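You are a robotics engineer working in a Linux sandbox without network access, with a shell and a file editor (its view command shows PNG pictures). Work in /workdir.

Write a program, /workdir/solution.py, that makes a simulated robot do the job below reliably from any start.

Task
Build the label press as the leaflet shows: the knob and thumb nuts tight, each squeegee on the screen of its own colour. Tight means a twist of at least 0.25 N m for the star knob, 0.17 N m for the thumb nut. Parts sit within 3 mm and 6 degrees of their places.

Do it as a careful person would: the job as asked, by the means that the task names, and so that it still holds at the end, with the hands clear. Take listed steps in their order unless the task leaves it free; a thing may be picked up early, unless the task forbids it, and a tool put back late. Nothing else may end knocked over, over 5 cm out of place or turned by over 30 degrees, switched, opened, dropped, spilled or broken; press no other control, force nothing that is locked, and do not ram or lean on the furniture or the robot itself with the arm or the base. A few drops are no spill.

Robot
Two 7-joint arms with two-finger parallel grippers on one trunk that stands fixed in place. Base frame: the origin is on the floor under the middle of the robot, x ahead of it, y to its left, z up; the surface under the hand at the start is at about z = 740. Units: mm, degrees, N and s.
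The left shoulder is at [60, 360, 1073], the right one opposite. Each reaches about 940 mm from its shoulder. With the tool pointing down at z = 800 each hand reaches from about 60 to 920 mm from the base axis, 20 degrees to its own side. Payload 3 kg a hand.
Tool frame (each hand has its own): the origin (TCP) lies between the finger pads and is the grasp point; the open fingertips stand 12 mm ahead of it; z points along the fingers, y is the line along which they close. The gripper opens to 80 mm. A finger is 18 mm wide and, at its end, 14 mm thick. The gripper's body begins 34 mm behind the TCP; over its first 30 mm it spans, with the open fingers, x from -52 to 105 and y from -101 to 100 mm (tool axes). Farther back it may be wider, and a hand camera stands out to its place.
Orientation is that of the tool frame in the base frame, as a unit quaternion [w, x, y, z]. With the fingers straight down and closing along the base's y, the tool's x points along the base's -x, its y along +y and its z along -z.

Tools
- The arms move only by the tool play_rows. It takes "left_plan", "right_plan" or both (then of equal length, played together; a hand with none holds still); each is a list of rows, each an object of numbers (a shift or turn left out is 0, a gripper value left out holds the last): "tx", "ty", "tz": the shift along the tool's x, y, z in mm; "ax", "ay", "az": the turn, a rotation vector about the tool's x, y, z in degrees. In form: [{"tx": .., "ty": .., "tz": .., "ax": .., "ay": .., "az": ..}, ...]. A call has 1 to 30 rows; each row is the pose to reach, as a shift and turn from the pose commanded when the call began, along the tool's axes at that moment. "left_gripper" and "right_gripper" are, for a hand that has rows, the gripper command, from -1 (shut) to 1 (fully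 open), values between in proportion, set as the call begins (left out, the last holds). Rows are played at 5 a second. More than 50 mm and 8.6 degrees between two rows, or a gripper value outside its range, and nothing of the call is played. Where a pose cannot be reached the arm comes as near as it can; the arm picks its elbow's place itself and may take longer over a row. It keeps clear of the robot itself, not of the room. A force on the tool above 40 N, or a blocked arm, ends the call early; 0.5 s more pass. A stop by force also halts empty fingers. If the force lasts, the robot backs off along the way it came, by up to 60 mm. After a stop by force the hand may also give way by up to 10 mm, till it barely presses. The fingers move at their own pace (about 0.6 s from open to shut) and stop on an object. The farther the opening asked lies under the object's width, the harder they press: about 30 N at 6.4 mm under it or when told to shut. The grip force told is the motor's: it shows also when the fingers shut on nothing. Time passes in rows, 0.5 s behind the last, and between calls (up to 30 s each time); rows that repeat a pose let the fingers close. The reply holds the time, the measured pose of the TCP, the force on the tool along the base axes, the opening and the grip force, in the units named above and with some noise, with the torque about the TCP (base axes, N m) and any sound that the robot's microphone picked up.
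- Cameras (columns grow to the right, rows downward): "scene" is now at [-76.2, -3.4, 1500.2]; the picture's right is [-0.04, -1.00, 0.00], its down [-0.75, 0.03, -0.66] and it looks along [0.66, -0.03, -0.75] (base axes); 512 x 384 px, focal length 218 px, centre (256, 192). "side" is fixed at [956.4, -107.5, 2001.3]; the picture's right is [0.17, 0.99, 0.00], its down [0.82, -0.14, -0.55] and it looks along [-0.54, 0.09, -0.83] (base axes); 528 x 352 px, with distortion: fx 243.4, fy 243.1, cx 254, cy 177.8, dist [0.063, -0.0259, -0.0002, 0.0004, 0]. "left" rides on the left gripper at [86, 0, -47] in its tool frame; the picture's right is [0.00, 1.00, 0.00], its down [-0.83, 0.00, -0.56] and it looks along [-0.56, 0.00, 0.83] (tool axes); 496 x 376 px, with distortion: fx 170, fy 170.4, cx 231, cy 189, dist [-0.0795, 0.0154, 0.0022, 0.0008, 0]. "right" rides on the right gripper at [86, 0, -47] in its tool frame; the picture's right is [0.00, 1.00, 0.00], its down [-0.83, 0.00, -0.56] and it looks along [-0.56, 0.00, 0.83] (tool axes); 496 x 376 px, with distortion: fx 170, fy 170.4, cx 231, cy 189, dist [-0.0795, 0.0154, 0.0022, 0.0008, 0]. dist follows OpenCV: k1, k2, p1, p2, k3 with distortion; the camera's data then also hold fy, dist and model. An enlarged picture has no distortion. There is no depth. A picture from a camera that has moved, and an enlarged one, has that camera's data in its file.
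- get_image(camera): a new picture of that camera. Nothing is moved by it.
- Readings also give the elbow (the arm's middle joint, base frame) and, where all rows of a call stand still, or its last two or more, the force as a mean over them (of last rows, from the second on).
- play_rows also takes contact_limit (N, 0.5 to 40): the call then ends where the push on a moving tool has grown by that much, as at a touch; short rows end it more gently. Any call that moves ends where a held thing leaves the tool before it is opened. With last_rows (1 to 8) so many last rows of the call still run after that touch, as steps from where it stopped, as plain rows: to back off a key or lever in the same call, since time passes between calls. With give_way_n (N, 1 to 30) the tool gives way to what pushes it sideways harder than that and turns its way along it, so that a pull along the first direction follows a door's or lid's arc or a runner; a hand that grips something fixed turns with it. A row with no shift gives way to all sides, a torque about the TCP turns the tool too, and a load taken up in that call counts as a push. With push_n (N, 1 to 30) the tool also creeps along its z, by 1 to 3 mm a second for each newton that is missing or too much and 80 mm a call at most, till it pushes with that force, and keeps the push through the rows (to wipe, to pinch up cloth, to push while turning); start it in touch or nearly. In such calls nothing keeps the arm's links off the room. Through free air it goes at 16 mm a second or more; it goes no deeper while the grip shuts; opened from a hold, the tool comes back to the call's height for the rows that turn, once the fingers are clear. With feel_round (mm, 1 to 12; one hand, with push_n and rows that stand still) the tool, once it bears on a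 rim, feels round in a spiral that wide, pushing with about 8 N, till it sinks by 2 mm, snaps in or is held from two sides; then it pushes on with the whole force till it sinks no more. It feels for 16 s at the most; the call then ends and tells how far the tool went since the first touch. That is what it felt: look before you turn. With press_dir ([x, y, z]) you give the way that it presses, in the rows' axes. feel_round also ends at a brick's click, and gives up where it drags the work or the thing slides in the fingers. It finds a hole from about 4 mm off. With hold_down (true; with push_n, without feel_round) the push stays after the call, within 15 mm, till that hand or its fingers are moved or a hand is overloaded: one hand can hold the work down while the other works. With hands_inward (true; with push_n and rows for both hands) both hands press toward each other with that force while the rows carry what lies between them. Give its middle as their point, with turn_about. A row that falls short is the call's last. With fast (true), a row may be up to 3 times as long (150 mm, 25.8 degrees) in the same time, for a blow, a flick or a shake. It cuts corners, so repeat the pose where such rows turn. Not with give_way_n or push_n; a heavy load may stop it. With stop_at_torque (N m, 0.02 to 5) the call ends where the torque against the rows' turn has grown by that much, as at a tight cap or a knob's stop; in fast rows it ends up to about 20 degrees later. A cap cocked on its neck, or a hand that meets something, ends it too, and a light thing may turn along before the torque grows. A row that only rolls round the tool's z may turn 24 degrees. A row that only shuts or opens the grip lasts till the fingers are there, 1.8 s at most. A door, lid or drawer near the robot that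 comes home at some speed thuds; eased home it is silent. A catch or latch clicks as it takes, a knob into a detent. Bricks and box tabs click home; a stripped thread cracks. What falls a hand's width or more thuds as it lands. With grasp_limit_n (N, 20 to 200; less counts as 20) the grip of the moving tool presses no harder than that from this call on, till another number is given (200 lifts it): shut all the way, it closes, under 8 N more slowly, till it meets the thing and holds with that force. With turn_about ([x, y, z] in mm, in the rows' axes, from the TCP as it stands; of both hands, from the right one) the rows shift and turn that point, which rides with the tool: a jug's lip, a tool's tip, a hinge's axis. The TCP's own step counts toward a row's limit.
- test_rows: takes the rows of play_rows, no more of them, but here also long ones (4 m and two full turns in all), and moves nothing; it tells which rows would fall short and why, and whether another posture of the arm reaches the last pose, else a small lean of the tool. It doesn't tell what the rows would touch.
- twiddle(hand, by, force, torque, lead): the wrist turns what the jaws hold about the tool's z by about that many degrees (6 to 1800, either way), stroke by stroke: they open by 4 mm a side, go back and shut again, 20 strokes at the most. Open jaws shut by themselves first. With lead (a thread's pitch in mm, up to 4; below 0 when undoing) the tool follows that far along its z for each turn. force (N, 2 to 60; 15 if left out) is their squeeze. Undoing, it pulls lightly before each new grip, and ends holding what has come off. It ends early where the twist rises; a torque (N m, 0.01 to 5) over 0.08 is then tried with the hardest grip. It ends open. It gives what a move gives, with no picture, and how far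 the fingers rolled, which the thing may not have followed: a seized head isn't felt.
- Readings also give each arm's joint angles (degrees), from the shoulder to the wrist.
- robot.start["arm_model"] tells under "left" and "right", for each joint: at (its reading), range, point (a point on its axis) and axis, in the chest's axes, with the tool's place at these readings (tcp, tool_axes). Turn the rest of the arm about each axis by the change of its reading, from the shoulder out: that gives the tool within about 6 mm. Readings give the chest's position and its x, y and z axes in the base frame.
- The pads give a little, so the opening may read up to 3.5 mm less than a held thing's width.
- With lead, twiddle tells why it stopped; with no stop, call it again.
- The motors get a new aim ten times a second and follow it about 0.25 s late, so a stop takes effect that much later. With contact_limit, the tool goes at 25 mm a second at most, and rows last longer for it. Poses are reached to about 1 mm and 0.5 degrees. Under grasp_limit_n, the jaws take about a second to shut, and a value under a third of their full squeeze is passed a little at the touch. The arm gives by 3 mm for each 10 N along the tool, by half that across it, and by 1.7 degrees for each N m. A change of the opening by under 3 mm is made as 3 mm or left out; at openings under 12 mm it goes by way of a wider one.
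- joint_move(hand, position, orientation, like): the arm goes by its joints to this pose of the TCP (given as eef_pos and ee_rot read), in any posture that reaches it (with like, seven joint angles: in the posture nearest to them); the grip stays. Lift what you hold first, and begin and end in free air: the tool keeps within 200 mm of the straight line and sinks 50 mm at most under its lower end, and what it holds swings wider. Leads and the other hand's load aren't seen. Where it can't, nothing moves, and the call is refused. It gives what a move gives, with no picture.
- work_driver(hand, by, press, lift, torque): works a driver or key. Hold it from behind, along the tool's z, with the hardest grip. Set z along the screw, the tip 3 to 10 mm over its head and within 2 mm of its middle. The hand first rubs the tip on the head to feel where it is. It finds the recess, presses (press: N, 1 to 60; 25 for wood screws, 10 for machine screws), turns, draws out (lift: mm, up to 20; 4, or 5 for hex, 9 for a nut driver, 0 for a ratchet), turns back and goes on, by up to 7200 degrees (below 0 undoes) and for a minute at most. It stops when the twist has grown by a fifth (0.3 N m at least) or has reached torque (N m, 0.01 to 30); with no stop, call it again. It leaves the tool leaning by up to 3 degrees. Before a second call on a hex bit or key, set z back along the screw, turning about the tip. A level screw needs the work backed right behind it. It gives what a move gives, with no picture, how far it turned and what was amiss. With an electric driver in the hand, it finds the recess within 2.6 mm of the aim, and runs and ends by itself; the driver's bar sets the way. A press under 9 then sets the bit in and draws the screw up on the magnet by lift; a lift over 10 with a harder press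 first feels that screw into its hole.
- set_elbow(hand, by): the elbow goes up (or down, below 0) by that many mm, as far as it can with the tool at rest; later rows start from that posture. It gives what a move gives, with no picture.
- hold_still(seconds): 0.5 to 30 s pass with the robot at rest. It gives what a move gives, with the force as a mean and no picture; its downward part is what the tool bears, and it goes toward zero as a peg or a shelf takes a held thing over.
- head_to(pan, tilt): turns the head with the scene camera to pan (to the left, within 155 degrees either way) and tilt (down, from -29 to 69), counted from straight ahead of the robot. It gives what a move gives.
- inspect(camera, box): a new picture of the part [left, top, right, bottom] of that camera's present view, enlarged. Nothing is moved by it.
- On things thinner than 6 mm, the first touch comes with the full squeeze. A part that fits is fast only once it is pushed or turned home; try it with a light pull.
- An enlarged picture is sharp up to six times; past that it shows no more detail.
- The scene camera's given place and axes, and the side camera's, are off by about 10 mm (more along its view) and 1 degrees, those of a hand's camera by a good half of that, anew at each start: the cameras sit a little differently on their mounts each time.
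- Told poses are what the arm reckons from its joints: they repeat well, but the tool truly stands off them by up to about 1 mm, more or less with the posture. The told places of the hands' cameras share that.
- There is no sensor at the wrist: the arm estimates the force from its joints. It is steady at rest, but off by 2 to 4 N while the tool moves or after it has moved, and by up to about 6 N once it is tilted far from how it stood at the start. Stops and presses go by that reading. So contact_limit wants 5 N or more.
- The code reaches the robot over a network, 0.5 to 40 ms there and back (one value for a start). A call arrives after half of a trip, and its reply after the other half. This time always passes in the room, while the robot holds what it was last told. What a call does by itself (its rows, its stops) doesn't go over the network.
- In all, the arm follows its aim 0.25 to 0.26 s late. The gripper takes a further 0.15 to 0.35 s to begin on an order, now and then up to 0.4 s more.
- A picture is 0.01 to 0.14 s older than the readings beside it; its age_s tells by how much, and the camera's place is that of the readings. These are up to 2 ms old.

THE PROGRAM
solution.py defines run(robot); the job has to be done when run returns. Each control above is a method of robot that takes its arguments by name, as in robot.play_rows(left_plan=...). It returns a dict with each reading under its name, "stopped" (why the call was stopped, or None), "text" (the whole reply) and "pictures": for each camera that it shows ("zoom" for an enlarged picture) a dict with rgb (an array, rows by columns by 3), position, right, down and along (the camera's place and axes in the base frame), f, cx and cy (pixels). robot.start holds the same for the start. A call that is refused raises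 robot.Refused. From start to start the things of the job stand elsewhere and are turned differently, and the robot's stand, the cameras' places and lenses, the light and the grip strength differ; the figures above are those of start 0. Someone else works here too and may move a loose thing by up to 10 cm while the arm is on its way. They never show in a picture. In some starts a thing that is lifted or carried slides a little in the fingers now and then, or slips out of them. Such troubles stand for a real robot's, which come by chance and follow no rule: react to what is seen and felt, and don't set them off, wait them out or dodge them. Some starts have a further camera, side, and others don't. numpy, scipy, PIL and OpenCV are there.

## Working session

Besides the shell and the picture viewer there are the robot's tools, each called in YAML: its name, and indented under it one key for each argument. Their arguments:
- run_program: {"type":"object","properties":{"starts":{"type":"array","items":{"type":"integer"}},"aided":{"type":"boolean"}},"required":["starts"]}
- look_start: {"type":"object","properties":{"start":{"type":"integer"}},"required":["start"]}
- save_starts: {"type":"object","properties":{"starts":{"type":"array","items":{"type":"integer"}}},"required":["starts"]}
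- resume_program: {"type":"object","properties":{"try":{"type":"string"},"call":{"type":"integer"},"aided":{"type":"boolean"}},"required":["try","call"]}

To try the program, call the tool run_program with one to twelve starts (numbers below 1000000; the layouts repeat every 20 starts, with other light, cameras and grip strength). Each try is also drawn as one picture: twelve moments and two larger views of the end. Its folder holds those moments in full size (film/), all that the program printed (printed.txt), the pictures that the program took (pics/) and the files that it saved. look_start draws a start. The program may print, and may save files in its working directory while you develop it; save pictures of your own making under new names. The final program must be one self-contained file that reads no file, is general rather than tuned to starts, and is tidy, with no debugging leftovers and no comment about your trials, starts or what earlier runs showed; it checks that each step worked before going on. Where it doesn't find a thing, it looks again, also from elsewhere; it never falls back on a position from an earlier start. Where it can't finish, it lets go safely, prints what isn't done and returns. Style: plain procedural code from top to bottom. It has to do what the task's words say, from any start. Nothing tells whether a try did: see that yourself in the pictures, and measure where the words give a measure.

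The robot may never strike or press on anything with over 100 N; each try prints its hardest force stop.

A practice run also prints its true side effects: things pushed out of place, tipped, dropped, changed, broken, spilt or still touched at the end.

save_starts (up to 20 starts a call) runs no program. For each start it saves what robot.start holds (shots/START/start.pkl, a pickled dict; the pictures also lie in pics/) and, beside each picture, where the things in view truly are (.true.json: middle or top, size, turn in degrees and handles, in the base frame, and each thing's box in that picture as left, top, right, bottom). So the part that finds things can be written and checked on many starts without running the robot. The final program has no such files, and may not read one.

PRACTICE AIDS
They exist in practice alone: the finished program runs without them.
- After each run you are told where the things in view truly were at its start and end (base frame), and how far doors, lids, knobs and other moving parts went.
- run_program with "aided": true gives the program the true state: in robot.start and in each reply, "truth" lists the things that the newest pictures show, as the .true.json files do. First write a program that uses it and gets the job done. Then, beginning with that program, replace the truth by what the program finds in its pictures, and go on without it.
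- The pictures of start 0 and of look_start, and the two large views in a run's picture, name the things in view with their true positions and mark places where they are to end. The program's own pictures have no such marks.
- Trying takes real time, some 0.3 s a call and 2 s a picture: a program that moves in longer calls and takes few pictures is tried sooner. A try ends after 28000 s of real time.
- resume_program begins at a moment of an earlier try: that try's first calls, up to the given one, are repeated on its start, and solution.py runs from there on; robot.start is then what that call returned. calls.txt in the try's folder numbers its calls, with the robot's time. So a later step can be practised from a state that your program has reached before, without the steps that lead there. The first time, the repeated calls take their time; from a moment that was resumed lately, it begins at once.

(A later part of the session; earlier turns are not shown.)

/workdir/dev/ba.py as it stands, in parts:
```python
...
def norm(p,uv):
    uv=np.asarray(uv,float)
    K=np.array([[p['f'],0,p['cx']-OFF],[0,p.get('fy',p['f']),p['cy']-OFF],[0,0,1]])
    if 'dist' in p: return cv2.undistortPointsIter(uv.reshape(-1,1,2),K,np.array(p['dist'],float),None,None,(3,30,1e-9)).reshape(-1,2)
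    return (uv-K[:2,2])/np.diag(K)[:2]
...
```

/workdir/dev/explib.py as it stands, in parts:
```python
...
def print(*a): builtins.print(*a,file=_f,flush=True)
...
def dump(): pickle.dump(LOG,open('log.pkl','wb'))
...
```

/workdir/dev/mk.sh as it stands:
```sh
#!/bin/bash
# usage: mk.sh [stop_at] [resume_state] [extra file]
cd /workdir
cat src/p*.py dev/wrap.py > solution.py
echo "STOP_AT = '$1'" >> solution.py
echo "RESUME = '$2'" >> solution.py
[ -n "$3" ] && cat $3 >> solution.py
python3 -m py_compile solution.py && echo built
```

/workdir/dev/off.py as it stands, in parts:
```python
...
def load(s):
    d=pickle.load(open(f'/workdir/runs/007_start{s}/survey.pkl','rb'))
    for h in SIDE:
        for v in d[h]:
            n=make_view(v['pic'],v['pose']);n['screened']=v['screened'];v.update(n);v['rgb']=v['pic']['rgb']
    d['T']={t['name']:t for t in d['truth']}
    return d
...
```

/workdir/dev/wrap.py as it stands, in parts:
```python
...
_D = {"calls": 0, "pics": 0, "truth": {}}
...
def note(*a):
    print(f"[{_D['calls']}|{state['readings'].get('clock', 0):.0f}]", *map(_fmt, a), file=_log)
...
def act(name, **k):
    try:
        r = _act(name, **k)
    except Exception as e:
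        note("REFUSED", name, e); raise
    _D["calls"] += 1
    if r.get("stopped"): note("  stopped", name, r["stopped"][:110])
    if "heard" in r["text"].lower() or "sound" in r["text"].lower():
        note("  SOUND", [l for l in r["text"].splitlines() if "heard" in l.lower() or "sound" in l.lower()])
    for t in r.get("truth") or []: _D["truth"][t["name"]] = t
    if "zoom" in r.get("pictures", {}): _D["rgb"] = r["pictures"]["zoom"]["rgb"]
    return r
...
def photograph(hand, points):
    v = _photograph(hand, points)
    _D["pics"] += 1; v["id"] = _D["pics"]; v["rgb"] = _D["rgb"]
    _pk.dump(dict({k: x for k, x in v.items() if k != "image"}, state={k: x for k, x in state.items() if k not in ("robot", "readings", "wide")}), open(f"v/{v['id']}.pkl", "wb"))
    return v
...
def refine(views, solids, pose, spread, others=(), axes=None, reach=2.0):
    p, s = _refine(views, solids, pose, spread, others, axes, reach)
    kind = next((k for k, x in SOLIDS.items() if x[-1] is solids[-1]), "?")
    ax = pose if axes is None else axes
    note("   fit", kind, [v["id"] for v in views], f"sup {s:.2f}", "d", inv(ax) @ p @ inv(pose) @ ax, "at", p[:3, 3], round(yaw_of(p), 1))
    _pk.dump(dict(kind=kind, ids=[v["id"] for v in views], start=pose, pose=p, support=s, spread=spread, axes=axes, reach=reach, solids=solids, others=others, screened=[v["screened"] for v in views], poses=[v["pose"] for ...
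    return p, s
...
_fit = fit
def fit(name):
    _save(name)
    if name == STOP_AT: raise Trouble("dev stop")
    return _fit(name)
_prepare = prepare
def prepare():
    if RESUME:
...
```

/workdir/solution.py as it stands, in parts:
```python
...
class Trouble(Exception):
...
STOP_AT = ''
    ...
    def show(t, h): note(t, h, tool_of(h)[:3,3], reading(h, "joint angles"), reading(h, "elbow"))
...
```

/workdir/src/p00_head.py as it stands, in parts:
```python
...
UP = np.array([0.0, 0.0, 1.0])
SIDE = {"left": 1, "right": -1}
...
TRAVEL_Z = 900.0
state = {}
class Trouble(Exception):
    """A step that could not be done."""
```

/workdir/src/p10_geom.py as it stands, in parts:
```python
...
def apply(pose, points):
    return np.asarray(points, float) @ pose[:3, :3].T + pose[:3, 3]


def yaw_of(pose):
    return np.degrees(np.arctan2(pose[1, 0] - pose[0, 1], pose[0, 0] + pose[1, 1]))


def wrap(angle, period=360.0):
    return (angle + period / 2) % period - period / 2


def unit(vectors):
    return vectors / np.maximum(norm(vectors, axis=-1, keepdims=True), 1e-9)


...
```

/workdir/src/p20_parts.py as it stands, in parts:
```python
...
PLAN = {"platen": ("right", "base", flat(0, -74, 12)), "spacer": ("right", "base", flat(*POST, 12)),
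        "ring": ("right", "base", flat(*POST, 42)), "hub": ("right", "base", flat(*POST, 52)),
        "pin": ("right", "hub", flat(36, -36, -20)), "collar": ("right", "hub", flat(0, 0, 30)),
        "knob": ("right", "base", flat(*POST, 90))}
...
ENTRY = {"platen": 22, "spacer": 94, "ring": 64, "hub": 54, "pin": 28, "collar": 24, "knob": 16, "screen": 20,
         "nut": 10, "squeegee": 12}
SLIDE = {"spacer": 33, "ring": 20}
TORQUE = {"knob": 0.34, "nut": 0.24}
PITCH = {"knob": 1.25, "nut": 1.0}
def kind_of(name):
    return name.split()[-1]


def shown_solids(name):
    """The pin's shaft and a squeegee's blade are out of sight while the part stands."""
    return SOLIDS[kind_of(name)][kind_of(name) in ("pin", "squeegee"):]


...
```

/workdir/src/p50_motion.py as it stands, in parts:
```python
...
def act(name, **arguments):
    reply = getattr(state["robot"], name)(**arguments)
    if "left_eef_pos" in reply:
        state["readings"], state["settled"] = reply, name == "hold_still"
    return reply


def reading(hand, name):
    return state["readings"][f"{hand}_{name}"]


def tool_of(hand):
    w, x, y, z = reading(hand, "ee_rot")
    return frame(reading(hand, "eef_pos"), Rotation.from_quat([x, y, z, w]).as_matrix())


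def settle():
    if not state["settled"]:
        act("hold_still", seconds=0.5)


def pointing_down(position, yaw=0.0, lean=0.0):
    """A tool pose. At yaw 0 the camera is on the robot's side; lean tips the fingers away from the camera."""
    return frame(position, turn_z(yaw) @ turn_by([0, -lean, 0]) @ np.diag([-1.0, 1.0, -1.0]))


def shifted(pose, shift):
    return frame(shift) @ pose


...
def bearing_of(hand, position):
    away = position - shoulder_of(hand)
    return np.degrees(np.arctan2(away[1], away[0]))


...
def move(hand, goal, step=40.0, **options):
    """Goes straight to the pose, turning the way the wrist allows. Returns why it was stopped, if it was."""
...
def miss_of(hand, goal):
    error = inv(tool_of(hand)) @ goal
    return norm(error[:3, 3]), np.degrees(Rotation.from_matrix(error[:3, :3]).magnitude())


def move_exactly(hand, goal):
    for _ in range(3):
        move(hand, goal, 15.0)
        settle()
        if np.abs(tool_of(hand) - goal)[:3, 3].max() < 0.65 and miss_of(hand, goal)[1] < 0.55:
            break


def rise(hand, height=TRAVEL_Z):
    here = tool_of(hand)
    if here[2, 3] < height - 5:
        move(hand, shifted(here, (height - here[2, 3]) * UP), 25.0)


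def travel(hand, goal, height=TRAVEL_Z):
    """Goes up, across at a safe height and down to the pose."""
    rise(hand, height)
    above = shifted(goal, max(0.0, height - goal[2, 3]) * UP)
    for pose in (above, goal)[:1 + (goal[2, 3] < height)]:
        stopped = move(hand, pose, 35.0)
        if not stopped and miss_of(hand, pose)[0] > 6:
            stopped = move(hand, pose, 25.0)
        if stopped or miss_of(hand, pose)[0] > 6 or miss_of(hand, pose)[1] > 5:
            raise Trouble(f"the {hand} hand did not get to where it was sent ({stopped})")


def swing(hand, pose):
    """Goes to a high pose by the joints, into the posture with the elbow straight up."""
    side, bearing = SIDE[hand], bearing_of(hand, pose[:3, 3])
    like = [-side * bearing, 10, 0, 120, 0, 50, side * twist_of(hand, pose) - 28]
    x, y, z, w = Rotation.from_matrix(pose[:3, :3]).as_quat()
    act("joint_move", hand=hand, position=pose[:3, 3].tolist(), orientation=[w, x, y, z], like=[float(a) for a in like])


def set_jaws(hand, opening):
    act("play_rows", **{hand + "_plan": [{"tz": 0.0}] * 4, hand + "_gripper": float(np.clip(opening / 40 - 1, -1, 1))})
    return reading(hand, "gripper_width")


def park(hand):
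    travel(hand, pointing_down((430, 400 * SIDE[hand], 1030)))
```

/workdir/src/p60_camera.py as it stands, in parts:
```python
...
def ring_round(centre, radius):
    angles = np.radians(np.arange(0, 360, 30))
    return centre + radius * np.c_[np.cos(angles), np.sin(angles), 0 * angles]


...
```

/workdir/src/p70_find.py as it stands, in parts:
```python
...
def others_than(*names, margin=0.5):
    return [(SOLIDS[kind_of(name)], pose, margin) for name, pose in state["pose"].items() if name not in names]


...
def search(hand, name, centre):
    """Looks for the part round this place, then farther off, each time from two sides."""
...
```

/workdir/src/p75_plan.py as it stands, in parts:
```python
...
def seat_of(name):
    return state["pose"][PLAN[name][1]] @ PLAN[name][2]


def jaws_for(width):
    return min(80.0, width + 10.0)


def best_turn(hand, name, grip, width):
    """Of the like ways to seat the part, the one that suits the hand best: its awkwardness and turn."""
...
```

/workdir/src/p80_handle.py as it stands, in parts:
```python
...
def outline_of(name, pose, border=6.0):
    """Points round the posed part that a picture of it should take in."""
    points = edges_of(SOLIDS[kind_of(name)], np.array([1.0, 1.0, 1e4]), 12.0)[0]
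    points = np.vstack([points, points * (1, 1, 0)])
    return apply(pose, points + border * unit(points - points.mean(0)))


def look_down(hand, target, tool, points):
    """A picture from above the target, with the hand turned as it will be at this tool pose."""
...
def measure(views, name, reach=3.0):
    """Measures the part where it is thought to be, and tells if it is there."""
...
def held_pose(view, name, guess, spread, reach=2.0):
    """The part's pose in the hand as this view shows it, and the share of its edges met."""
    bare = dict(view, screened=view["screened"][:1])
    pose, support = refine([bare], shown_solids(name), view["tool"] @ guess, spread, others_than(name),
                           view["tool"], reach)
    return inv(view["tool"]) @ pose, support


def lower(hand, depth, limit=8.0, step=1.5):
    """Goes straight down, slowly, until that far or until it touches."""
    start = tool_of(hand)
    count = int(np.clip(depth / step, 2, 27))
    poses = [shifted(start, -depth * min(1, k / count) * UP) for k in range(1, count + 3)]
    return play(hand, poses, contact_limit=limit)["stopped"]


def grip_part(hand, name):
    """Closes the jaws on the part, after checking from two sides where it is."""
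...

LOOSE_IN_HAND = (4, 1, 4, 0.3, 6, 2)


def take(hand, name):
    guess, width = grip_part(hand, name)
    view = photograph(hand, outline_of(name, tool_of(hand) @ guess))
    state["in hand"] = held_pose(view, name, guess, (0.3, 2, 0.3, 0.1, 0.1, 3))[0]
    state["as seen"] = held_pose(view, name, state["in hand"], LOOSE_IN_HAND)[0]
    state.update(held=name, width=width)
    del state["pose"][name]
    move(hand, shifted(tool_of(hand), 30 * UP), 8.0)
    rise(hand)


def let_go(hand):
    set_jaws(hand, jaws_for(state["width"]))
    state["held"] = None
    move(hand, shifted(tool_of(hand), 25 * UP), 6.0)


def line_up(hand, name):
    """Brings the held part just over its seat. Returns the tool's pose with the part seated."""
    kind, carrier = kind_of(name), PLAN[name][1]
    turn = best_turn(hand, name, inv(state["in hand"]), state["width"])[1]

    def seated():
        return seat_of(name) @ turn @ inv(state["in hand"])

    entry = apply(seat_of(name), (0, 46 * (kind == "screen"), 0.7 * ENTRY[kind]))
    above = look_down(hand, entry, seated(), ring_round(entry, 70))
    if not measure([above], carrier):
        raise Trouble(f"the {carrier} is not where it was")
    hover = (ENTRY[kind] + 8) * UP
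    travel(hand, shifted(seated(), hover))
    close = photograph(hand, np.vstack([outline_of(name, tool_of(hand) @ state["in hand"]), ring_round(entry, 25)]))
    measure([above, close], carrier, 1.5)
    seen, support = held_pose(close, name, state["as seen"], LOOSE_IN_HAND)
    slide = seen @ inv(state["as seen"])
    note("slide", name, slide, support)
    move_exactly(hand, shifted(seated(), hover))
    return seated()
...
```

```bash
cd /workdir; grep shut runs/015_start0/log.txt; ls shots/0 shots/0/pics; python3 - <<'E'
import json
t=json.load(open('/workdir/shots/0/pics/000_right.true.json'))
print(type(t)); 
for x in (t if isinstance(t,list) else t.get('things',t)): print(x)
E
```

```text
[767|1907] red nut shut [(-0.1, 0.04), (-0.3, -0.04), (-1.1, 0.05), (-1.3, 0.02), (-2.2, 0.12), (-2.4, 0.0), (-4.4, 0.1), (-6.7, 0.05), (-8.5, 0.07), (-10.9, 0.08), (-12.9, -0.06), (-14.7, 0.0), (-16.4, -0.05), (-18.2, 0.06), (-20.4, 0.11), (-22.1, 0.14), (-24.2, 0.05), (-26.6, 0.05), (-28.4, 0.04), (-30.4, 0.06), (-32.5, 0.07), (-34.4, 0.03), (-36.4, -0.01), (-38.6, 0.02)]
[808|1950] yellow nut shut [(89.8, 0.16), (89.0, 0.18), (88.5, 0.08), (88.2, 0.09), (87.6, 0.15), (87.1, 0.04), (85.2, 0.03), (82.9, 0.0), (81.2, 0.02), (79.1, -0.09), (76.8, -0.05), (74.9, 0.03), (73.2, 0.09), (71.4, 0.26), (69.6, 0.05), (67.6, 0.12), (65.3, 0.2), (63.3, 0.26), (61.5, 0.15), (59.3, 0.18), (57.4, 0.15), (55.4, 0.02), (53.1, 0.0), (51.1, -0.05)]
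[849|1992] black nut shut [(89.5, 0.1), (89.0, 0.07), (88.7, 0.06), (87.9, 0.18), (87.6, 0.15), (87.1, 0.12), (85.2, 0.14), (82.8, -0.11), (80.7, -0.16), (78.7, -0.14), (76.9, -0.21), (75.1, 0.02), (73.2, 0.15), (71.4, 0.21), (69.5, 0.14), (67.4, 0.21), (65.6, 0.25), (63.3, 0.22), (61.3, 0.3), (59.1, 0.16), (57.4, 0.03), (55.3, 0.09), (53.1, 0.11), (51.0, 0.03)]
[890|2034] blue nut shut [(-0.1, 0.09), (-0.9, 0.16), (-1.3, 0.15), (-1.5, 0.11), (-2.4, 0.09), (-2.6, 0.16), (-4.5, 0.13), (-6.5, 0.06), (-8.5, 0.1), (-10.7, 0.05), (-13.0, -0.13), (-14.7, -0.04), (-16.9, 0.0), (-18.8, 0.06), (-20.3, 0.17), (-22.5, 0.11), (-24.5, 0.14), (-26.6, 0.19), (-28.4, 0.15), (-30.6, 0.11), (-32.6, -0.01), (-34.7, 0.0), (-36.5, -0.03), (-38.8, 0.1)]
[931|2077] knob shut [(30.1, 0.05), (29.8, 0.42), (29.4, 0.45), (29.0, 0.21), (28.2, 0.41), (27.8, 0.44), (25.9, 0.48), (23.9, 0.37), (21.7, 0.41), (19.7, 0.38), (17.7, 0.26), (15.6, 0.36), (13.4, 0.33), (11.3, 0.33), (9.4, 0.21), (7.3, 0.01), (5.3, 0.15), (4.0, 0.43), (2.2, 0.57), (0.0, 0.58), (-1.7, 0.71), (-3.6, 0.72), (-5.5, 0.79), (-7.3, 0.64)]
shots/0:
pics
start.pkl

shots/0/pics:
000_left.json
000_left.png
000_left.true.json
000_right.json
000_right.png
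000_right.true.json
000_scene.json
000_scene.png
000_scene.true.json
000_side.json
000_side.png
000_side.true.json
<class 'dict'>
{'name': 'press base', 'centre': [660.0, -7.0, 793.0], 'size': [130.0, 250.0, 106.0], 'yaw': -72.0, 'tilt': 0, 'foot_top_z': [740.0, 846.0], 'box': [338, 89, 420, 207]}
{'name': 'label platen', 'centre': [737.0, -408.0, 771.0], 'size': [56.0, 56.0, 44.0], 'yaw': -85.0, 'tilt': 0, 'foot_top_z': [749.0, 793.0], 'box': [180, 181, 209, 208]}
{'name': 'spacer tube', 'centre': [648.0, -425.0, 764.0], 'size': [28.0, 28.0, 30.0], 'yaw': -85.0, 'tilt': 0, 'foot_top_z': [749.0, 779.0], 'box': [175, 145, 192, 164]}
{'name': 'brass ring', 'centre': [544.0, -213.0, 754.0], 'size': [38.0, 38.0, 10.0], 'yaw': -85.0, 'tilt': 0, 'foot_top_z': [749.0, 759.0], 'box': [284, 88, 308, 112]}
{'name': 'white collar', 'centre': [550.0, -283.0, 753.0], 'size': [32.0, 32.0, 8.0], 'yaw': -85.0, 'tilt': 0, 'foot_top_z': [749.0, 757.0], 'box': [248, 93, 266, 112]}
{'name': 'cross hub', 'centre': [677.0, -267.0, 764.0], 'size': [184.0, 184.0, 30.0], 'yaw': -85.0, 'tilt': 0, 'foot_top_z': [749.0, 779.0], 'box': [216, 121, 303, 200]}
{'name': 'lock pin', 'centre': [568.0, -432.0, 774.0], 'size': [16.0, 16.0, 46.0], 'yaw': -85.0, 'tilt': 0, 'foot_top_z': [751.0, 797.0], 'box': [164, 110, 177, 122]}
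{'name': 'black label screen', 'centre': [693.0, 423.0, 762.0], 'size': [90.0, 144.0, 27.0], 'yaw': -84.0, 'tilt': 0, 'foot_top_z': [749.0, 776.0]}
{'name': 'black label squeegee', 'centre': [674.0, 206.0, 769.0], 'size': [54.0, 14.0, 38.0], 'yaw': 6.0, 'tilt': 0, 'foot_top_z': [750.0, 788.0], 'box': [447, 160, 483, 187]}
{'name': 'red label screen', 'centre': [706.0, 306.0, 762.0], 'size': [90.0, 144.0, 27.0], 'yaw': -84.0, 'tilt': 0, 'foot_top_z': [749.0, 776.0], 'box': [454, 154, 497, 205]}
{'name': 'red label squeegee', 'centre': [753.0, 215.0, 769.0], 'size': [54.0, 14.0, 38.0], 'yaw': 6.0, 'tilt': 0, 'foot_top_z': [750.0, 788.0], 'box': [429, 189, 456, 211]}
{'name': 'yellow label screen', 'centre': [528.0, 405.0, 762.0], 'size': [90.0, 144.0, 27.0], 'yaw': -84.0, 'tilt': 0, 'foot_top_z': [749.0, 776.0]}
{'name': 'yellow label squeegee', 'centre': [515.0, 188.0, 769.0], 'size': [54.0, 14.0, 38.0], 'yaw': 6.0, 'tilt': 0, 'foot_top_z': [750.0, 788.0]}
{'name': 'blue label screen', 'centre': [541.0, 288.0, 762.0], 'size': [90.0, 144.0, 27.0], 'yaw': -84.0, 'tilt': 0, 'foot_top_z': [749.0, 776.0]}
{'name': 'blue label squeegee', 'centre': [594.0, 197.0, 769.0], 'size': [54.0, 14.0, 38.0], 'yaw': 6.0, 'tilt': 0, 'foot_top_z': [750.0, 788.0], 'box': [471, 123, 497, 153]}
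{'name': 'star knob', 'centre': [552.0, -358.0, 759.0], 'size': [38.0, 38.0, 20.0], 'yaw': -85.0, 'tilt': 0, 'foot_top_z': [749.0, 769.0], 'box': [203, 91, 226, 116]}
```

```bash
cd /workdir; cat > /tmp/x2.py <<'E'
def build():
    v = _pk.load(open("/workdir/runs/013_start0/v/51.pkl", "rb"))
    state["pose"] = v["state"]["pose"]; state["held"] = None
    hand = "right"
    def true_of(p):
        r = act("inspect", camera="right", box=[180, 120, 300, 210])
        c = [t for t in r["truth"] if norm(np.array(t["centre"][:2]) - p[:2]) < 6 and ("nut" in t["name"] or "knob" in t["name"])]
        return (c[0]["yaw"], c[0]["centre"][2]) if c else None
    def go(name, z, yaw, w):
        p = state["pose"][name][:3, 3]
        set_jaws(hand, w)
        above = look_down(hand, p, pointing_down(p, yaw), ring_round(p, 40))
        measure([above], name)
        p = state["pose"][name][:3, 3]
        g = pointing_down((p[0], p[1], z), yaw)
        travel(hand, shifted(g, 25 * UP)); move_exactly(hand, shifted(g, 25 * UP)); lower(hand, 25, step=3); settle()
        note(name, tool_of(hand)[:3, 3], true_of(p))
        return p
    def step(a, p, look=True):
        act("play_rows", right_plan=[{"az": a}] * 2)
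        t = reading(hand, "torque")[2]
        return (round(float(yaw_of(tool_of(hand) @ pointing_down((0, 0, 0)))), 1), t, true_of(p) if look else None)
    p = go("yellow nut", 825.5, 90, 34)
    note("open ccw", [step(-2.0, p, False) for _ in range(4)])
    note("open cw", [step(2.0, p, False) for _ in range(4)])
    note("width", set_jaws(hand, 0), reading(hand, "finger_force"), reading(hand, "torque"))
    note("undo", [step(-1.0 if k < 6 else -5.0, p) for k in range(14)])
    note("redo", [step(4.0, p) for k in range(26)])
    set_jaws(hand, 34); note("opened", reading(hand, "torque"), true_of(p))
    r = act("twiddle", hand=hand, by=180, force=30, torque=0.35, lead=1.0)
    note("twiddle", r["text"].split("head pan")[1].splitlines()[1:], tool_of(hand)[:3, 3], true_of(p))
    rise(hand)
    p = go("black nut", 825.5, 90, 34)
    r = act("twiddle", hand=hand, by=180, force=30, torque=0.24, lead=1.0)
    note("twiddle", r["text"].split("head pan")[1].splitlines()[1:], tool_of(hand)[:3, 3], true_of(p))
    r = act("twiddle", hand=hand, by=180, force=30, torque=0.3, lead=1.0)
    note("twiddle", r["text"].split("head pan")[1].splitlines()[1:], tool_of(hand)[:3, 3], true_of(p))
    rise(hand)
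    p = go("knob", 846, 30, 50)
    note("width", set_jaws(hand, 0), reading(hand, "finger_force"), reading(hand, "torque"))
    note("undo", [step(-1.0 if k < 6 else -4.0, p) for k in range(12)])
    note("redo", [step(3.0, p) for k in range(16)])
    set_jaws(hand, 50); rise(hand)
E
dev/mk.sh "" /workdir/runs/013_start0/state_601.pkl /tmp/x2.py
```

```text
built
```

resume_program:
  try: "013_start0"
  call: 620
  aided: true

```text
start 0: the program ran to its end; ended at 1720 s after 3 calls; force stops 0; side effects: press squeegee red is still touched; picture: runs/016_start0/film.png
truly, at the start (base frame, mm): press base middle [660.0, -7.0, 793.0], turned -72.0 degrees; label platen middle [737.0, -408.0, 771.0], turned -85.0 degrees; spacer tube middle [648.0, -425.0, 764.0], turned -85.0 degrees; brass ring middle [544.0, -213.0, 754.0], turned -85.0 degrees; white collar middle [550.0, -283.0, 753.0], turned -85.0 degrees; cross hub middle [677.0, -267.0, 764.0], turned -85.0 degrees; lock pin middle [568.0, -432.0, 774.0], turned -85.0 degrees; black label screen middle [693.0, 423.0, 762.0], turned -84.0 degrees; black label squeegee middle [674.0, 206.0, 769.0], turned 6.0 degrees; red label screen middle [706.0, 306.0, 762.0], turned -84.0 degrees; red label squeegee middle [753.0, 215.0, 769.0], turned 6.0 degrees; yellow label screen middle [528.0, 405.0, 762.0], turned -84.0 degrees; yellow label squeegee middle [515.0, 188.0, 769.0], turned 6.0 degrees; blue label screen middle [541.0, 288.0, 762.0], turned -84.0 degrees; blue label squeegee middle [594.0, 197.0, 769.0], turned 6.0 degrees; star knob middle [552.0, -358.0, 759.0], turned -85.0 degrees
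truly, at the end (base frame, mm): press base middle [535.0, -18.0, 793.0], turned -86.0 degrees; white collar middle [585.0, -15.0, 827.0], turned -86.0 degrees; cross hub middle [585.0, -15.0, 808.0], turned -87.0 degrees; lock pin middle [552.0, -52.0, 796.0], turned -49.0 degrees; black label screen middle [490.0, -21.0, 814.0], turned -87.0 degrees; black label squeegee middle [674.0, 206.0, 769.0], turned 6.0 degrees; red label screen middle [591.0, -110.0, 814.0], turned 3.0 degrees; red label squeegee middle [697.0, 6.0, 885.0], turned 5.0 degrees; yellow label screen middle [681.0, -10.0, 814.0], turned 93.0 degrees; yellow label squeegee middle [515.0, 188.0, 769.0], turned 6.0 degrees; blue label screen middle [581.0, 80.0, 814.0], turned -177.0 degrees; blue label squeegee middle [594.0, 197.0, 769.0], turned 6.0 degrees; star knob middle [585.0, -15.0, 841.0], turned -69.0 degrees; thumb nut middle [589.0, -79.0, 819.0], turned -61.0 degrees; thumb nut middle [649.0, -12.0, 819.0], turned -121.0 degrees; thumb nut middle [582.0, 49.0, 819.0], turned -33.0 degrees
Not done: the right hand did not get to where it was sent (None)
```

```bash
cd /workdir; cat runs/016_start0/log.txt
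```

```text
[604|1720] end; cpu 0.02 pics 0
```

```bash
cd /workdir; sed -i 's|^    hand = "right"$|    hand = "right"; travel("left", pointing_down((620, 250, 1000))); swing("left", pointing_down((430, 400, 1030)))|' /tmp/x2.py; dev/mk.sh "" /workdir/runs/013_start0/state_601.pkl /tmp/x2.py
```

```text
built
```

resume_program:
  try: "013_start0"
  call: 620
  aided: true

```text
start 0: the program ran to its end; ended at 1881 s after 193 calls; force stops 0; side effects: press squeegee red is still touched; picture: runs/017_start0/film.png
truly, at the start (base frame, mm): press base middle [660.0, -7.0, 793.0], turned -72.0 degrees; label platen middle [737.0, -408.0, 771.0], turned -85.0 degrees; spacer tube middle [648.0, -425.0, 764.0], turned -85.0 degrees; brass ring middle [544.0, -213.0, 754.0], turned -85.0 degrees; white collar middle [550.0, -283.0, 753.0], turned -85.0 degrees; cross hub middle [677.0, -267.0, 764.0], turned -85.0 degrees; lock pin middle [568.0, -432.0, 774.0], turned -85.0 degrees; black label screen middle [693.0, 423.0, 762.0], turned -84.0 degrees; black label squeegee middle [674.0, 206.0, 769.0], turned 6.0 degrees; red label screen middle [706.0, 306.0, 762.0], turned -84.0 degrees; red label squeegee middle [753.0, 215.0, 769.0], turned 6.0 degrees; yellow label screen middle [528.0, 405.0, 762.0], turned -84.0 degrees; yellow label squeegee middle [515.0, 188.0, 769.0], turned 6.0 degrees; blue label screen middle [541.0, 288.0, 762.0], turned -84.0 degrees; blue label squeegee middle [594.0, 197.0, 769.0], turned 6.0 degrees; star knob middle [552.0, -358.0, 759.0], turned -85.0 degrees
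truly, at the end (base frame, mm): press base middle [535.0, -18.0, 793.0], turned -86.0 degrees; white collar middle [585.0, -15.0, 827.0], turned -87.0 degrees; cross hub middle [585.0, -15.0, 808.0], turned -87.0 degrees; lock pin middle [552.0, -52.0, 796.0], turned -50.0 degrees; black label screen middle [490.0, -20.0, 814.0], turned -87.0 degrees; black label squeegee middle [674.0, 206.0, 769.0], turned 6.0 degrees; red label screen middle [590.0, -110.0, 814.0], turned 3.0 degrees; red label squeegee middle [430.0, 400.0, 1016.0], turned 0.0 degrees; yellow label screen middle [681.0, -10.0, 814.0], turned 93.0 degrees; yellow label squeegee middle [515.0, 188.0, 769.0], turned 6.0 degrees; blue label screen middle [581.0, 80.0, 814.0], turned -177.0 degrees; blue label squeegee middle [594.0, 197.0, 769.0], turned 6.0 degrees; star knob middle [585.0, -15.0, 841.0], turned -80.0 degrees; thumb nut middle [588.0, -79.0, 819.0], turned -62.0 degrees; thumb nut middle [649.0, -12.0, 819.0], turned -129.0 degrees; thumb nut middle [582.0, 49.0, 819.0], turned -33.0 degrees
```

```bash
cd /workdir; cat runs/017_start0/log.txt
```

```text
[607|1728]    fit nut [1] sup 0.57 d <-0.73 0.66 0.16 | 0.00 -0.00 -0.00> at [649.87 -13.28 811.25] 93.70
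[614|1735] yellow nut [650.1 -13.1 826.9] None
[618|1738] open ccw [(91.8, -0.11, None), (93.8, 0.04, None), (95.8, 0.05, None), (97.9, 0.03, None)]
[622|1742] open cw [(96.0, -0.06, None), (93.8, -0.03, None), (91.9, -0.05, None), (89.8, -0.09, None)]
[623|1744] width 23.70 30.40 [ 0.24 -0.08 -0.07]
[651|1757] undo [(90.5, -0.23, None), (91.6, -0.21, None), (92.3, -0.11, None), (93.6, -0.18, None), (94.5, -0.17, None), (95.4, -0.09, None), (100.7, -0.14, None), (105.5, -0.13, None), (110.5, -0.27, None), (115.8, -0.25, None), (120.5, -0.14, None), (125.6, -0.13, None), (131.0, -0.14, None), (136.0, -0.12, None)]
[703|1781] redo [(132.1, -0.15, None), (128.2, -0.12, None), (124.1, -0.05, None), (119.7, 0.09, None), (115.9, 0.01, None), (112.2, 0.11, None), (108.4, 0.2, None), (104.1, 0.18, None), (100.6, 0.06, None), (96.5, 0.13, None), (92.3, 0.15, None), (88.1, 0.13, None), (84.2, 0.13, None), (80.0, 0.05, None), (76.0, -0.03, None), (72.2, 0.05, None), (68.2, 0.05, None), (64.5, 0.18, None), (60.3, 0.22, None), (56.2, -0.01, None), (52.3, 0.1, None), (47.9, 0.04, None), (43.7, -0.07, None), (39.8, -0.11, None), (36.2, 0.15, None), (32.4, 0.38, None)]
[705|1783] opened [ 0.   -0.02 -0.01] None
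[707|1801] twiddle ['fingers rolled: 180.0', 'strokes: 3'] [649.2 -12.2 828. ] None
[712|1806]    fit nut [2] sup 0.56 d <-1.23 -0.11 0.21 | -0.00 -0.00 -0.00> at [522.56 -19.61 811.34] -86.30
[719|1814] black nut [522.3 -19.3 826.9] None
[720|1826]   stopped twiddle the twist at the wrist rose to the torque asked for
[721|1826] twiddle ['fingers rolled: 15.0', 'strokes: 2', 'stopped: the twist at the wrist rose to the torque asked for'] [521.2 -19.1 827.2] None
[722|1838]   stopped twiddle the twist at the wrist rose to the torque asked for
[723|1838] twiddle ['fingers rolled: 2.0', 'strokes: 2', 'stopped: the twist at the wrist rose to the torque asked for'] [521.2 -19.1 827.2] None
[728|1843]    fit knob [3] sup 0.78 d <-0.13 -1.86 0.24 | -0.00 0.00 -10.41> at [584.75 -16.64 831.35] -96.70
[735|1850] knob [585.2 -16.2 845.8] [-69. 841.]
[736|1852] width 37.40 29.80 [ 0.22 -0.26 -0.19]
[760|1863] undo [(30.5, -0.31, (-69.0, 841.0)), (31.2, -0.38, (-69.0, 841.0)), (32.5, -0.42, (-69.0, 841.0)), (33.2, -0.33, (-69.0, 841.0)), (34.7, -0.26, (-69.0, 841.0)), (35.5, -0.04, (-69.0, 841.0)), (39.5, -0.08, (-66.0, 841.0)), (43.5, -0.23, (-62.0, 841.0)), (47.6, -0.19, (-57.0, 841.0)), (52.0, -0.15, (-53.0, 841.0)), (55.7, -0.04, (-49.0, 841.0)), (59.8, 0.05, (-45.0, 841.0))]
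[792|1878] redo [(57.1, -0.15, (-48.0, 841.0)), (53.9, 0.07, (-51.0, 841.0)), (51.1, 0.03, (-54.0, 841.0)), (48.2, 0.13, (-57.0, 841.0)), (45.3, -0.09, (-60.0, 841.0)), (42.5, -0.09, (-63.0, 841.0)), (39.4, -0.08, (-66.0, 841.0)), (36.8, 0.36, (-68.0, 841.0)), (33.7, 0.23, (-71.0, 841.0)), (31.1, 0.58, (-74.0, 841.0)), (28.0, 0.65, (-77.0, 841.0)), (25.1, 0.32, (-79.0, 841.0)), (22.3, 0.54, (-79.0, 841.0)), (19.2, 0.66, (-80.0, 841.0)), (16.0, 0.23, (-80.0, 841.0)), (13.2, 0.23, (-80.0, 841.0))]
[794|1881] end; cpu 1.66 pics 3
```

```bash
cd /workdir
python3 - <<'E'
import re
p='/workdir/src/p50_motion.py'
s=open(p).read()
a=s.index('def travel(hand'); b=s.index('def swing(')
s=s[:a]+'''def arrive(hand, goal):
    """Goes straight to the pose and tells if the hand got there."""
    for step in (35.0, 25.0):
        stopped = move(hand, goal, step)
        if stopped:
            raise Trouble(f"the {hand} hand was stopped on its way: {stopped}")
        if miss_of(hand, goal)[0] < 6 and miss_of(hand, goal)[1] < 5:
            return True
    return False


def skew_of(hand):
    """How far the arm has wound itself round the shoulder."""
    return abs(wrap(reading(hand, "joint angles")[0] + SIDE[hand] * bearing_of(hand, tool_of(hand)[:3, 3])))


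def travel(hand, goal):
    """Goes up, across at a safe height and down to the pose, by way of the parking place if the arm is wound up."""
    above = shifted(goal, max(0.0, TRAVEL_Z - goal[2, 3]) * UP)
    for again in (False, True):
        rise(hand)
        if again or (skew_of(hand) > 55 and miss_of(hand, above)[0] > 100):
            park(hand)
        if arrive(hand, above) and (goal[2, 3] >= TRAVEL_Z or arrive(hand, goal)):
            note("  posture", hand, np.round(reading(hand, "joint angles")), round(skew_of(hand)))
            return
    raise Trouble(f"the {hand} hand did not get to where it was sent")


'''+s[b:]
a=s.index('def swing('); b=s.index('def set_jaws')
s=s[:a]+s[b:]
a=s.index('def park(')
s=s[:a]+'''def park(hand):
    """Takes the hand to its own side, high up, and puts the elbow straight up."""
    pose = pointing_down((430, 400 * SIDE[hand], 1030))
    rise(hand)
    arrive(hand, pose)
    if skew_of(hand) > 20 or miss_of(hand, pose)[0] > 6:
        note("  swing", hand, np.round(reading(hand, "joint angles")))
        act("joint_move", hand=hand, position=pose[:3, 3].tolist(), orientation=[0, 0, 1, 0], like=[-6, -28, 0, 153, 0, 55, -6])
'''
open(p,'w').write(s)

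p='/workdir/src/p80_handle.py'
s=open(p).read()
a=s.index('LOOSE_IN_HAND =')
s=s[:a]+'''LOOSE_IN_HAND = (4, 1, 4, 0.3, 6, 2)


def holding(hand):
    return reading(hand, "gripper_width") > state["width"] - 5


def take(hand, name):
    guess, width = grip_part(hand, name)
    view = photograph(hand, outline_of(name, tool_of(hand) @ guess))
    state["in hand"] = held_pose(view, name, guess, (0.3, 2, 0.3, 0.1, 0.1, 3))[0]
    state["as seen"] = held_pose(view, name, state["in hand"], LOOSE_IN_HAND)[0]
    state.update(held=name, width=width)
    del state["pose"][name]
    stopped = move(hand, shifted(tool_of(hand), 30 * UP), 8.0)
    if stopped or not holding(hand):
        raise Trouble(f"the {name} did not come up")
    rise(hand)


def let_go(hand):
    set_jaws(hand, jaws_for(state["width"]))
    state["held"] = None
    move(hand, shifted(tool_of(hand), 25 * UP), 6.0)


def follow_slide(view, name):
    """Notes how the held part has slid in the fingers since it was last seen."""
    seen, support = held_pose(view, name, state["as seen"], LOOSE_IN_HAND)
    slide = seen @ inv(state["as seen"])
    note("slide", name, slide, support)
    sight = unit(seen[:3, 3] - state["mount"][view["hand"]][:3, 3])
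    shift = seen[:3, 3] - state["as seen"][:3, 3]
    if support > 0.45 and norm(np.cross(shift, sight)) > 0.6:
        state["in hand"], state["as seen"] = slide @ state["in hand"], seen


def line_up(hand, name):
    """Brings the held part just over its seat. Returns the tool's pose with the part seated."""
    kind, carrier = kind_of(name), PLAN[name][1]
    turn = best_turn(hand, name, inv(state["in hand"]), state["width"])[1]

    def seated():
        return seat_of(name) @ turn @ inv(state["in hand"])

    entry = apply(seat_of(name), (0, 46 * (kind == "screen"), 0.7 * ENTRY[kind]))
    above = look_down(hand, entry, seated(), ring_round(entry, 70))
    if not holding(hand):
        raise Trouble(f"the {name} slipped")
    if not measure([above], carrier):
        raise Trouble(f"the {carrier} is not where it was")
    hover = (ENTRY[kind] + 8) * UP
    travel(hand, shifted(seated(), hover))
    close = photograph(hand, np.vstack([outline_of(name, tool_of(hand) @ state["in hand"]), ring_round(entry, 25)]))
    measure([above, close], carrier, 1.5)
    follow_slide(close, name)
    move_exactly(hand, shifted(seated(), hover))
    return seated()


def insert(hand, name):
    goal = line_up(hand, name)
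    floor = goal[2, 3] + SLIDE.get(name, -1.5)
    stopped = lower(hand, tool_of(hand)[2, 3] - floor)
    settle()
    note("insert", name, bool(stopped), (tool_of(hand) - goal)[:3, 3], reading(hand, "wrist_force"))
    if tool_of(hand)[2, 3] - goal[2, 3] > max(SLIDE.get(name, 0) + 3, ENTRY[kind_of(name)] - 2.5):
        raise Trouble(f"the {name} did not go in")
    return goal


def deepen(hand, level):
    """Takes the open jaws down round the knob or nut again."""
    if tool_of(hand)[2, 3] > level + 2:
        lower(hand, tool_of(hand)[2, 3] - level)


def tighten(hand, name, level):
    """Screws the part down till the twist is reached, then gives it a last, harder stroke."""
    kind = kind_of(name)
    for _ in range(7):
        reply = act("twiddle", hand=hand, by=1440, force=15, torque=TORQUE[kind], lead=PITCH[kind])
        note("twiddle", reply["text"].split("head pan")[1].splitlines()[1:], tool_of(hand)[:3, 3] - (0, 0, level), reading(hand, "torque"))
        if reply["stopped"]:
            break
    deepen(hand, level)
    reply = act("twiddle", hand=hand, by=45, force=60, torque=1.4 * TORQUE[kind], lead=PITCH[kind])
    note("snug", reply["text"].split("head pan")[1].splitlines()[1:], tool_of(hand)[:3, 3] - (0, 0, level), reading(hand, "torque"))


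def is_seated(hand, name):
    rise(hand)
    view = photograph(hand, outline_of(name, seat_of(name), 10))
    pose, support = refine([view], shown_solids(name), seat_of(name), (0.7, 0.7, 3, 2, 2, 3), others_than(name), reach=3.0)
    note("check", name, inv(seat_of(name)) @ pose, support)
    return True


def fit(name):
    hand = PLAN[name][0]
    for _ in range(4):
        try:
            if not state["held"]:
                take(hand, name)
            goal = insert(hand, name)
            if kind_of(name) in TORQUE:
                tighten(hand, name, goal[2, 3] - 2)
            let_go(hand)
            state["pose"][name] = seat_of(name)
            if is_seated(hand, name):
                state["fitted"].append(name)
                return
        except Trouble as trouble:
            note("TROUBLE", name, trouble, tool_of(hand), reading(hand, "gripper_width"))
            if state["held"] and not holding(hand):
                state["held"], spot = None, tool_of(hand)[:3, 3]
                act("hold_still", seconds=2.0)
                rise(hand)
                set_jaws(hand, 80)
                search(hand, name, spot)
            rise(hand)
    raise Trouble(f"the {name} could not be fitted")
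'''
open(p,'w').write(s)

p='/workdir/dev/wrap.py'
s=open(p).read()
s=s.replace('''    for t in r.get("truth") or []: _D["truth"][t["name"]] = t
''','''    if r.get("truth"): _D["truth"] = r["truth"]
''')
s=s.replace('''v["rgb"] = _D["rgb"]
''','''v["rgb"] = _D["rgb"]; v["truth"] = _D["truth"]
    n = state.get("held") or _D.get("part")
    if n and _D["truth"]:
        c = [t for t in _D["truth"] if all(w in t["name"] for w in (["nut"] if "nut" in n else n.split()))]
        if c:
            t = min(c, key=lambda t: norm(np.array(t["centre"]) - v["tool"][:3, 3]))
            note("   true", v["id"], t["name"], t["centre"], t["yaw"], "tilt", t["tilt"], "in tool", apply(inv(v["tool"]), t["centre"]), "held" if state.get("held") else "")
''')
s=s.replace('''    if name == STOP_AT: raise Trouble("dev stop")
    return _fit(name)
''','''    if name == STOP_AT: raise Trouble("dev stop")
    _D["part"] = name
    return _fit(name)
''')
s=s.replace('''    _pk.dump(dict({k: x for k, x in v.items() if k != "image"}, state''','''    _pk.dump(dict({k: x for k, x in v.items() if k not in ("image", "rgb")}, png=cv2.imencode(".png", v["rgb"])[1], state''')
open(p,'w').write(s)
E
cat > /tmp/quick.py <<'E'
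_tighten = tighten
def tighten(hand, name, level):
    if name == "knob": return _tighten(hand, name, level)
    act("twiddle", hand=hand, by=200, force=15, lead=1.0)
_fit2 = fit
def fit(name):
    try:
        _fit2(name)
    except Trouble as t:
        note("GAVE UP", name, t); print("gave up", name)
        if state["held"] or name in ("spacer", "ring", "hub") or "screen" in name: raise
E
cat dev/show.py dev/pf.py; df -h /workdir | tail -1; du -sh runs/013_start0 runs/013_start0/*; nproc
```

```text
exec(open('/workdir/dev/off.py').read())
def fits_of(run):
    f=open(f'{run}/fits.pkl','rb');F=[]
    while True:
        try: F.append(pickle.load(f))
        except EOFError: return F
def view_of(run,i):
    v=pickle.load(open(f'{run}/v/{i}.pkl','rb'));v['image']=cv2.GaussianBlur(v['rgb'].astype(np.float32),(0,0),0.9);return v
def rundir(a): return sorted(glob.glob(f'/workdir/runs/{a}' if '_' in a else f'/workdir/runs/{a}_*'))[0]
if __name__=='__main__':
    run=rundir(sys.argv[1]);F=fits_of(run);ims=[];k=float(sys.argv[2]);cols=int(sys.argv[3])
    for a in sys.argv[4:]:
        i=int(a.rstrip('r'));v=view_of(run,i)
        im=cv2.resize(v['rgb'],None,fx=k,fy=k,interpolation=cv2.INTER_CUBIC)
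        last={f['kind']:f for f in F if i in f['ids']}
        for f,c in zip(last.values() if a[-1]!='r' else [],[(255,0,255),(0,255,0),(0,255,255),(255,255,0)]*5):
            j=f['ids'].index(i);w=dict(v,screened=f['screened'][j],pose=f['poses'][j])
            draw(w,f['solids'],f['pose'],max(0.7,7/scale_of(w,f['pose'][:3,3])),f['others'],k,im,c)
        cv2.putText(im,str(i),(5,20),0,0.6,(255,255,0),2);ims.append(im)
    sheet(ims,cols)
_n=__name__;__name__='x';exec(open('/workdir/dev/show.py').read());__name__=_n
from types import SimpleNamespace as NS
def pfit(groups,make,par,fixed=(),reaches=(2,1.5,1,0.7,0.5,0.4,0.4),step=1.0,sig=0.3,posefree=(0,1,2,5),rsig=0.05,psig=3.):
    """groups: list of (views, pose, others)"""
    names=[k for k in par if k not in fixed];par=dict(par)
    views=[(g,v) for g,G in enumerate(groups) for v in G[0]]
    D=np.zeros((len(views),6));G=np.zeros((len(groups),6));m=len(names);n=m+6*len(groups)+6*len(views)
    def PP(g,a,d): pose=groups[g][1];return frame(pose[:3,3]+a[:3]+d[:3],turn_by(a[3:]+d[3:])@pose[:3,:3])
    for reach in reaches:
        rows=[];rhs=[];W=[]
        for i,(g,v) in enumerate(views):
            X=PP(g,G[g],D[i]);eye=apply(inv(X),v['pose'][:3,3]);S=make(par)
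            P,T=edges_of(S,eye,step);Wd=apply(X,P);uv=pixels_of(v,Wd)
            k=~blocked(S,P,eye,-0.15)&inside(v,uv)
            for sh,pl,mg in v['screened']+list(groups[g][2]): k&=~blocked(sh,apply(inv(pl),Wd),apply(inv(pl),v['pose'][:3,3]),mg)
            if k.sum()<3: continue
            N=normals_of(v,Wd,T@X[:3,:3].T)[k];sc=v['focal'][0]/norm(eye-P[k].mean(0))
            o,w=edge_offsets(v,uv[k],N,max(reach*sc,1.5))
            J=np.zeros((k.sum(),n))
            for j,nm in enumerate(names):
                for e in(1e-3,-1e-3):
                    P2,_=edges_of(make({**par,nm:par[nm]+e}),eye,step)
                    if len(P2)==len(P): J[:,j]=((pixels_of(v,apply(X,P2))-uv)[k]*N).sum(1)/e;break
            for j in range(6):
                c=((pixels_of(v,apply(PP(g,G[g]+np.eye(6)[j]*1e-3,D[i]),P))-uv)[k]*N).sum(1)/1e-3
                J[:,m+6*len(groups)+6*i+j]=c
                if j in posefree:J[:,m+6*g+j]=c
            rows.append(J/sc);rhs.append(o/sc);W.append(w)
        A=np.vstack(rows);b=np.concatenate(rhs);w0=np.concatenate(W);x=np.zeros(n)
        pr=np.r_[np.full(m,1/psig),np.full(6*len(groups),1/10.),np.tile([1/sig]*3+[1/rsig]*3,len(views))]
        cur=np.r_[np.zeros(m+6*len(groups)),D.ravel()]
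        for it in range(5):
            w=w0/(1+((b-A@x)/(reach*0.4))**2)/0.7**2
            H=A.T@(A*w[:,None])+np.diag(pr**2);x=np.linalg.solve(H,A.T@(b*w)-pr**2*cur)
        for j,nm in enumerate(names): par[nm]+=x[j]
        G+=x[m:m+6*len(groups)].reshape(-1,6);D+=x[m+6*len(groups):].reshape(-1,6)
    sd=np.sqrt(np.diag(inv(H)))
    print(' '.join(f'{k}={par[k]:.2f}({s:.2f})' for k,s in zip(names,sd)))
    for g in range(len(groups)):
        X=PP(g,G[g],np.zeros(6));print('  pose',X[:3,3].round(2),round(yaw_of(X),2))
    print('  viewdev',D.std(0).round(2),'mad',np.median(np.abs(b-A@x)).round(3))
    return par,[(v,PP(g,G[g],d),groups[g][2]) for (g,v),d in zip(views,D)]
def pdraw(out,S,idx,k=1.05):
    return [draw(out[i][0],S,out[i][1],max(0.5,7/scale_of(out[i][0],out[i][1][:3,3])),out[i][2],k,col=(255,0,255)) for i in idx]
/dev/vda        252G  2.1G   80G   3% /
85M	runs/013_start0
2
```

```bash
cd /workdir; python3 - <<'E'
p='/workdir/dev/show.py'
s=open(p).read()
s=s.replace("v=pickle.load(open(f'{run}/v/{i}.pkl','rb'));","v=pickle.load(open(f'{run}/v/{i}.pkl','rb'))\n    if 'png' in v: v['rgb']=cv2.imdecode(v['png'],1)\n    ")
open(p,'w').write(s)
E
dev/mk.sh "" "" /tmp/quick.py; cp /tmp/quick.py dev/quick.py; python3 -m pyflakes solution.py 2>/dev/null | head
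```

```text
built
```

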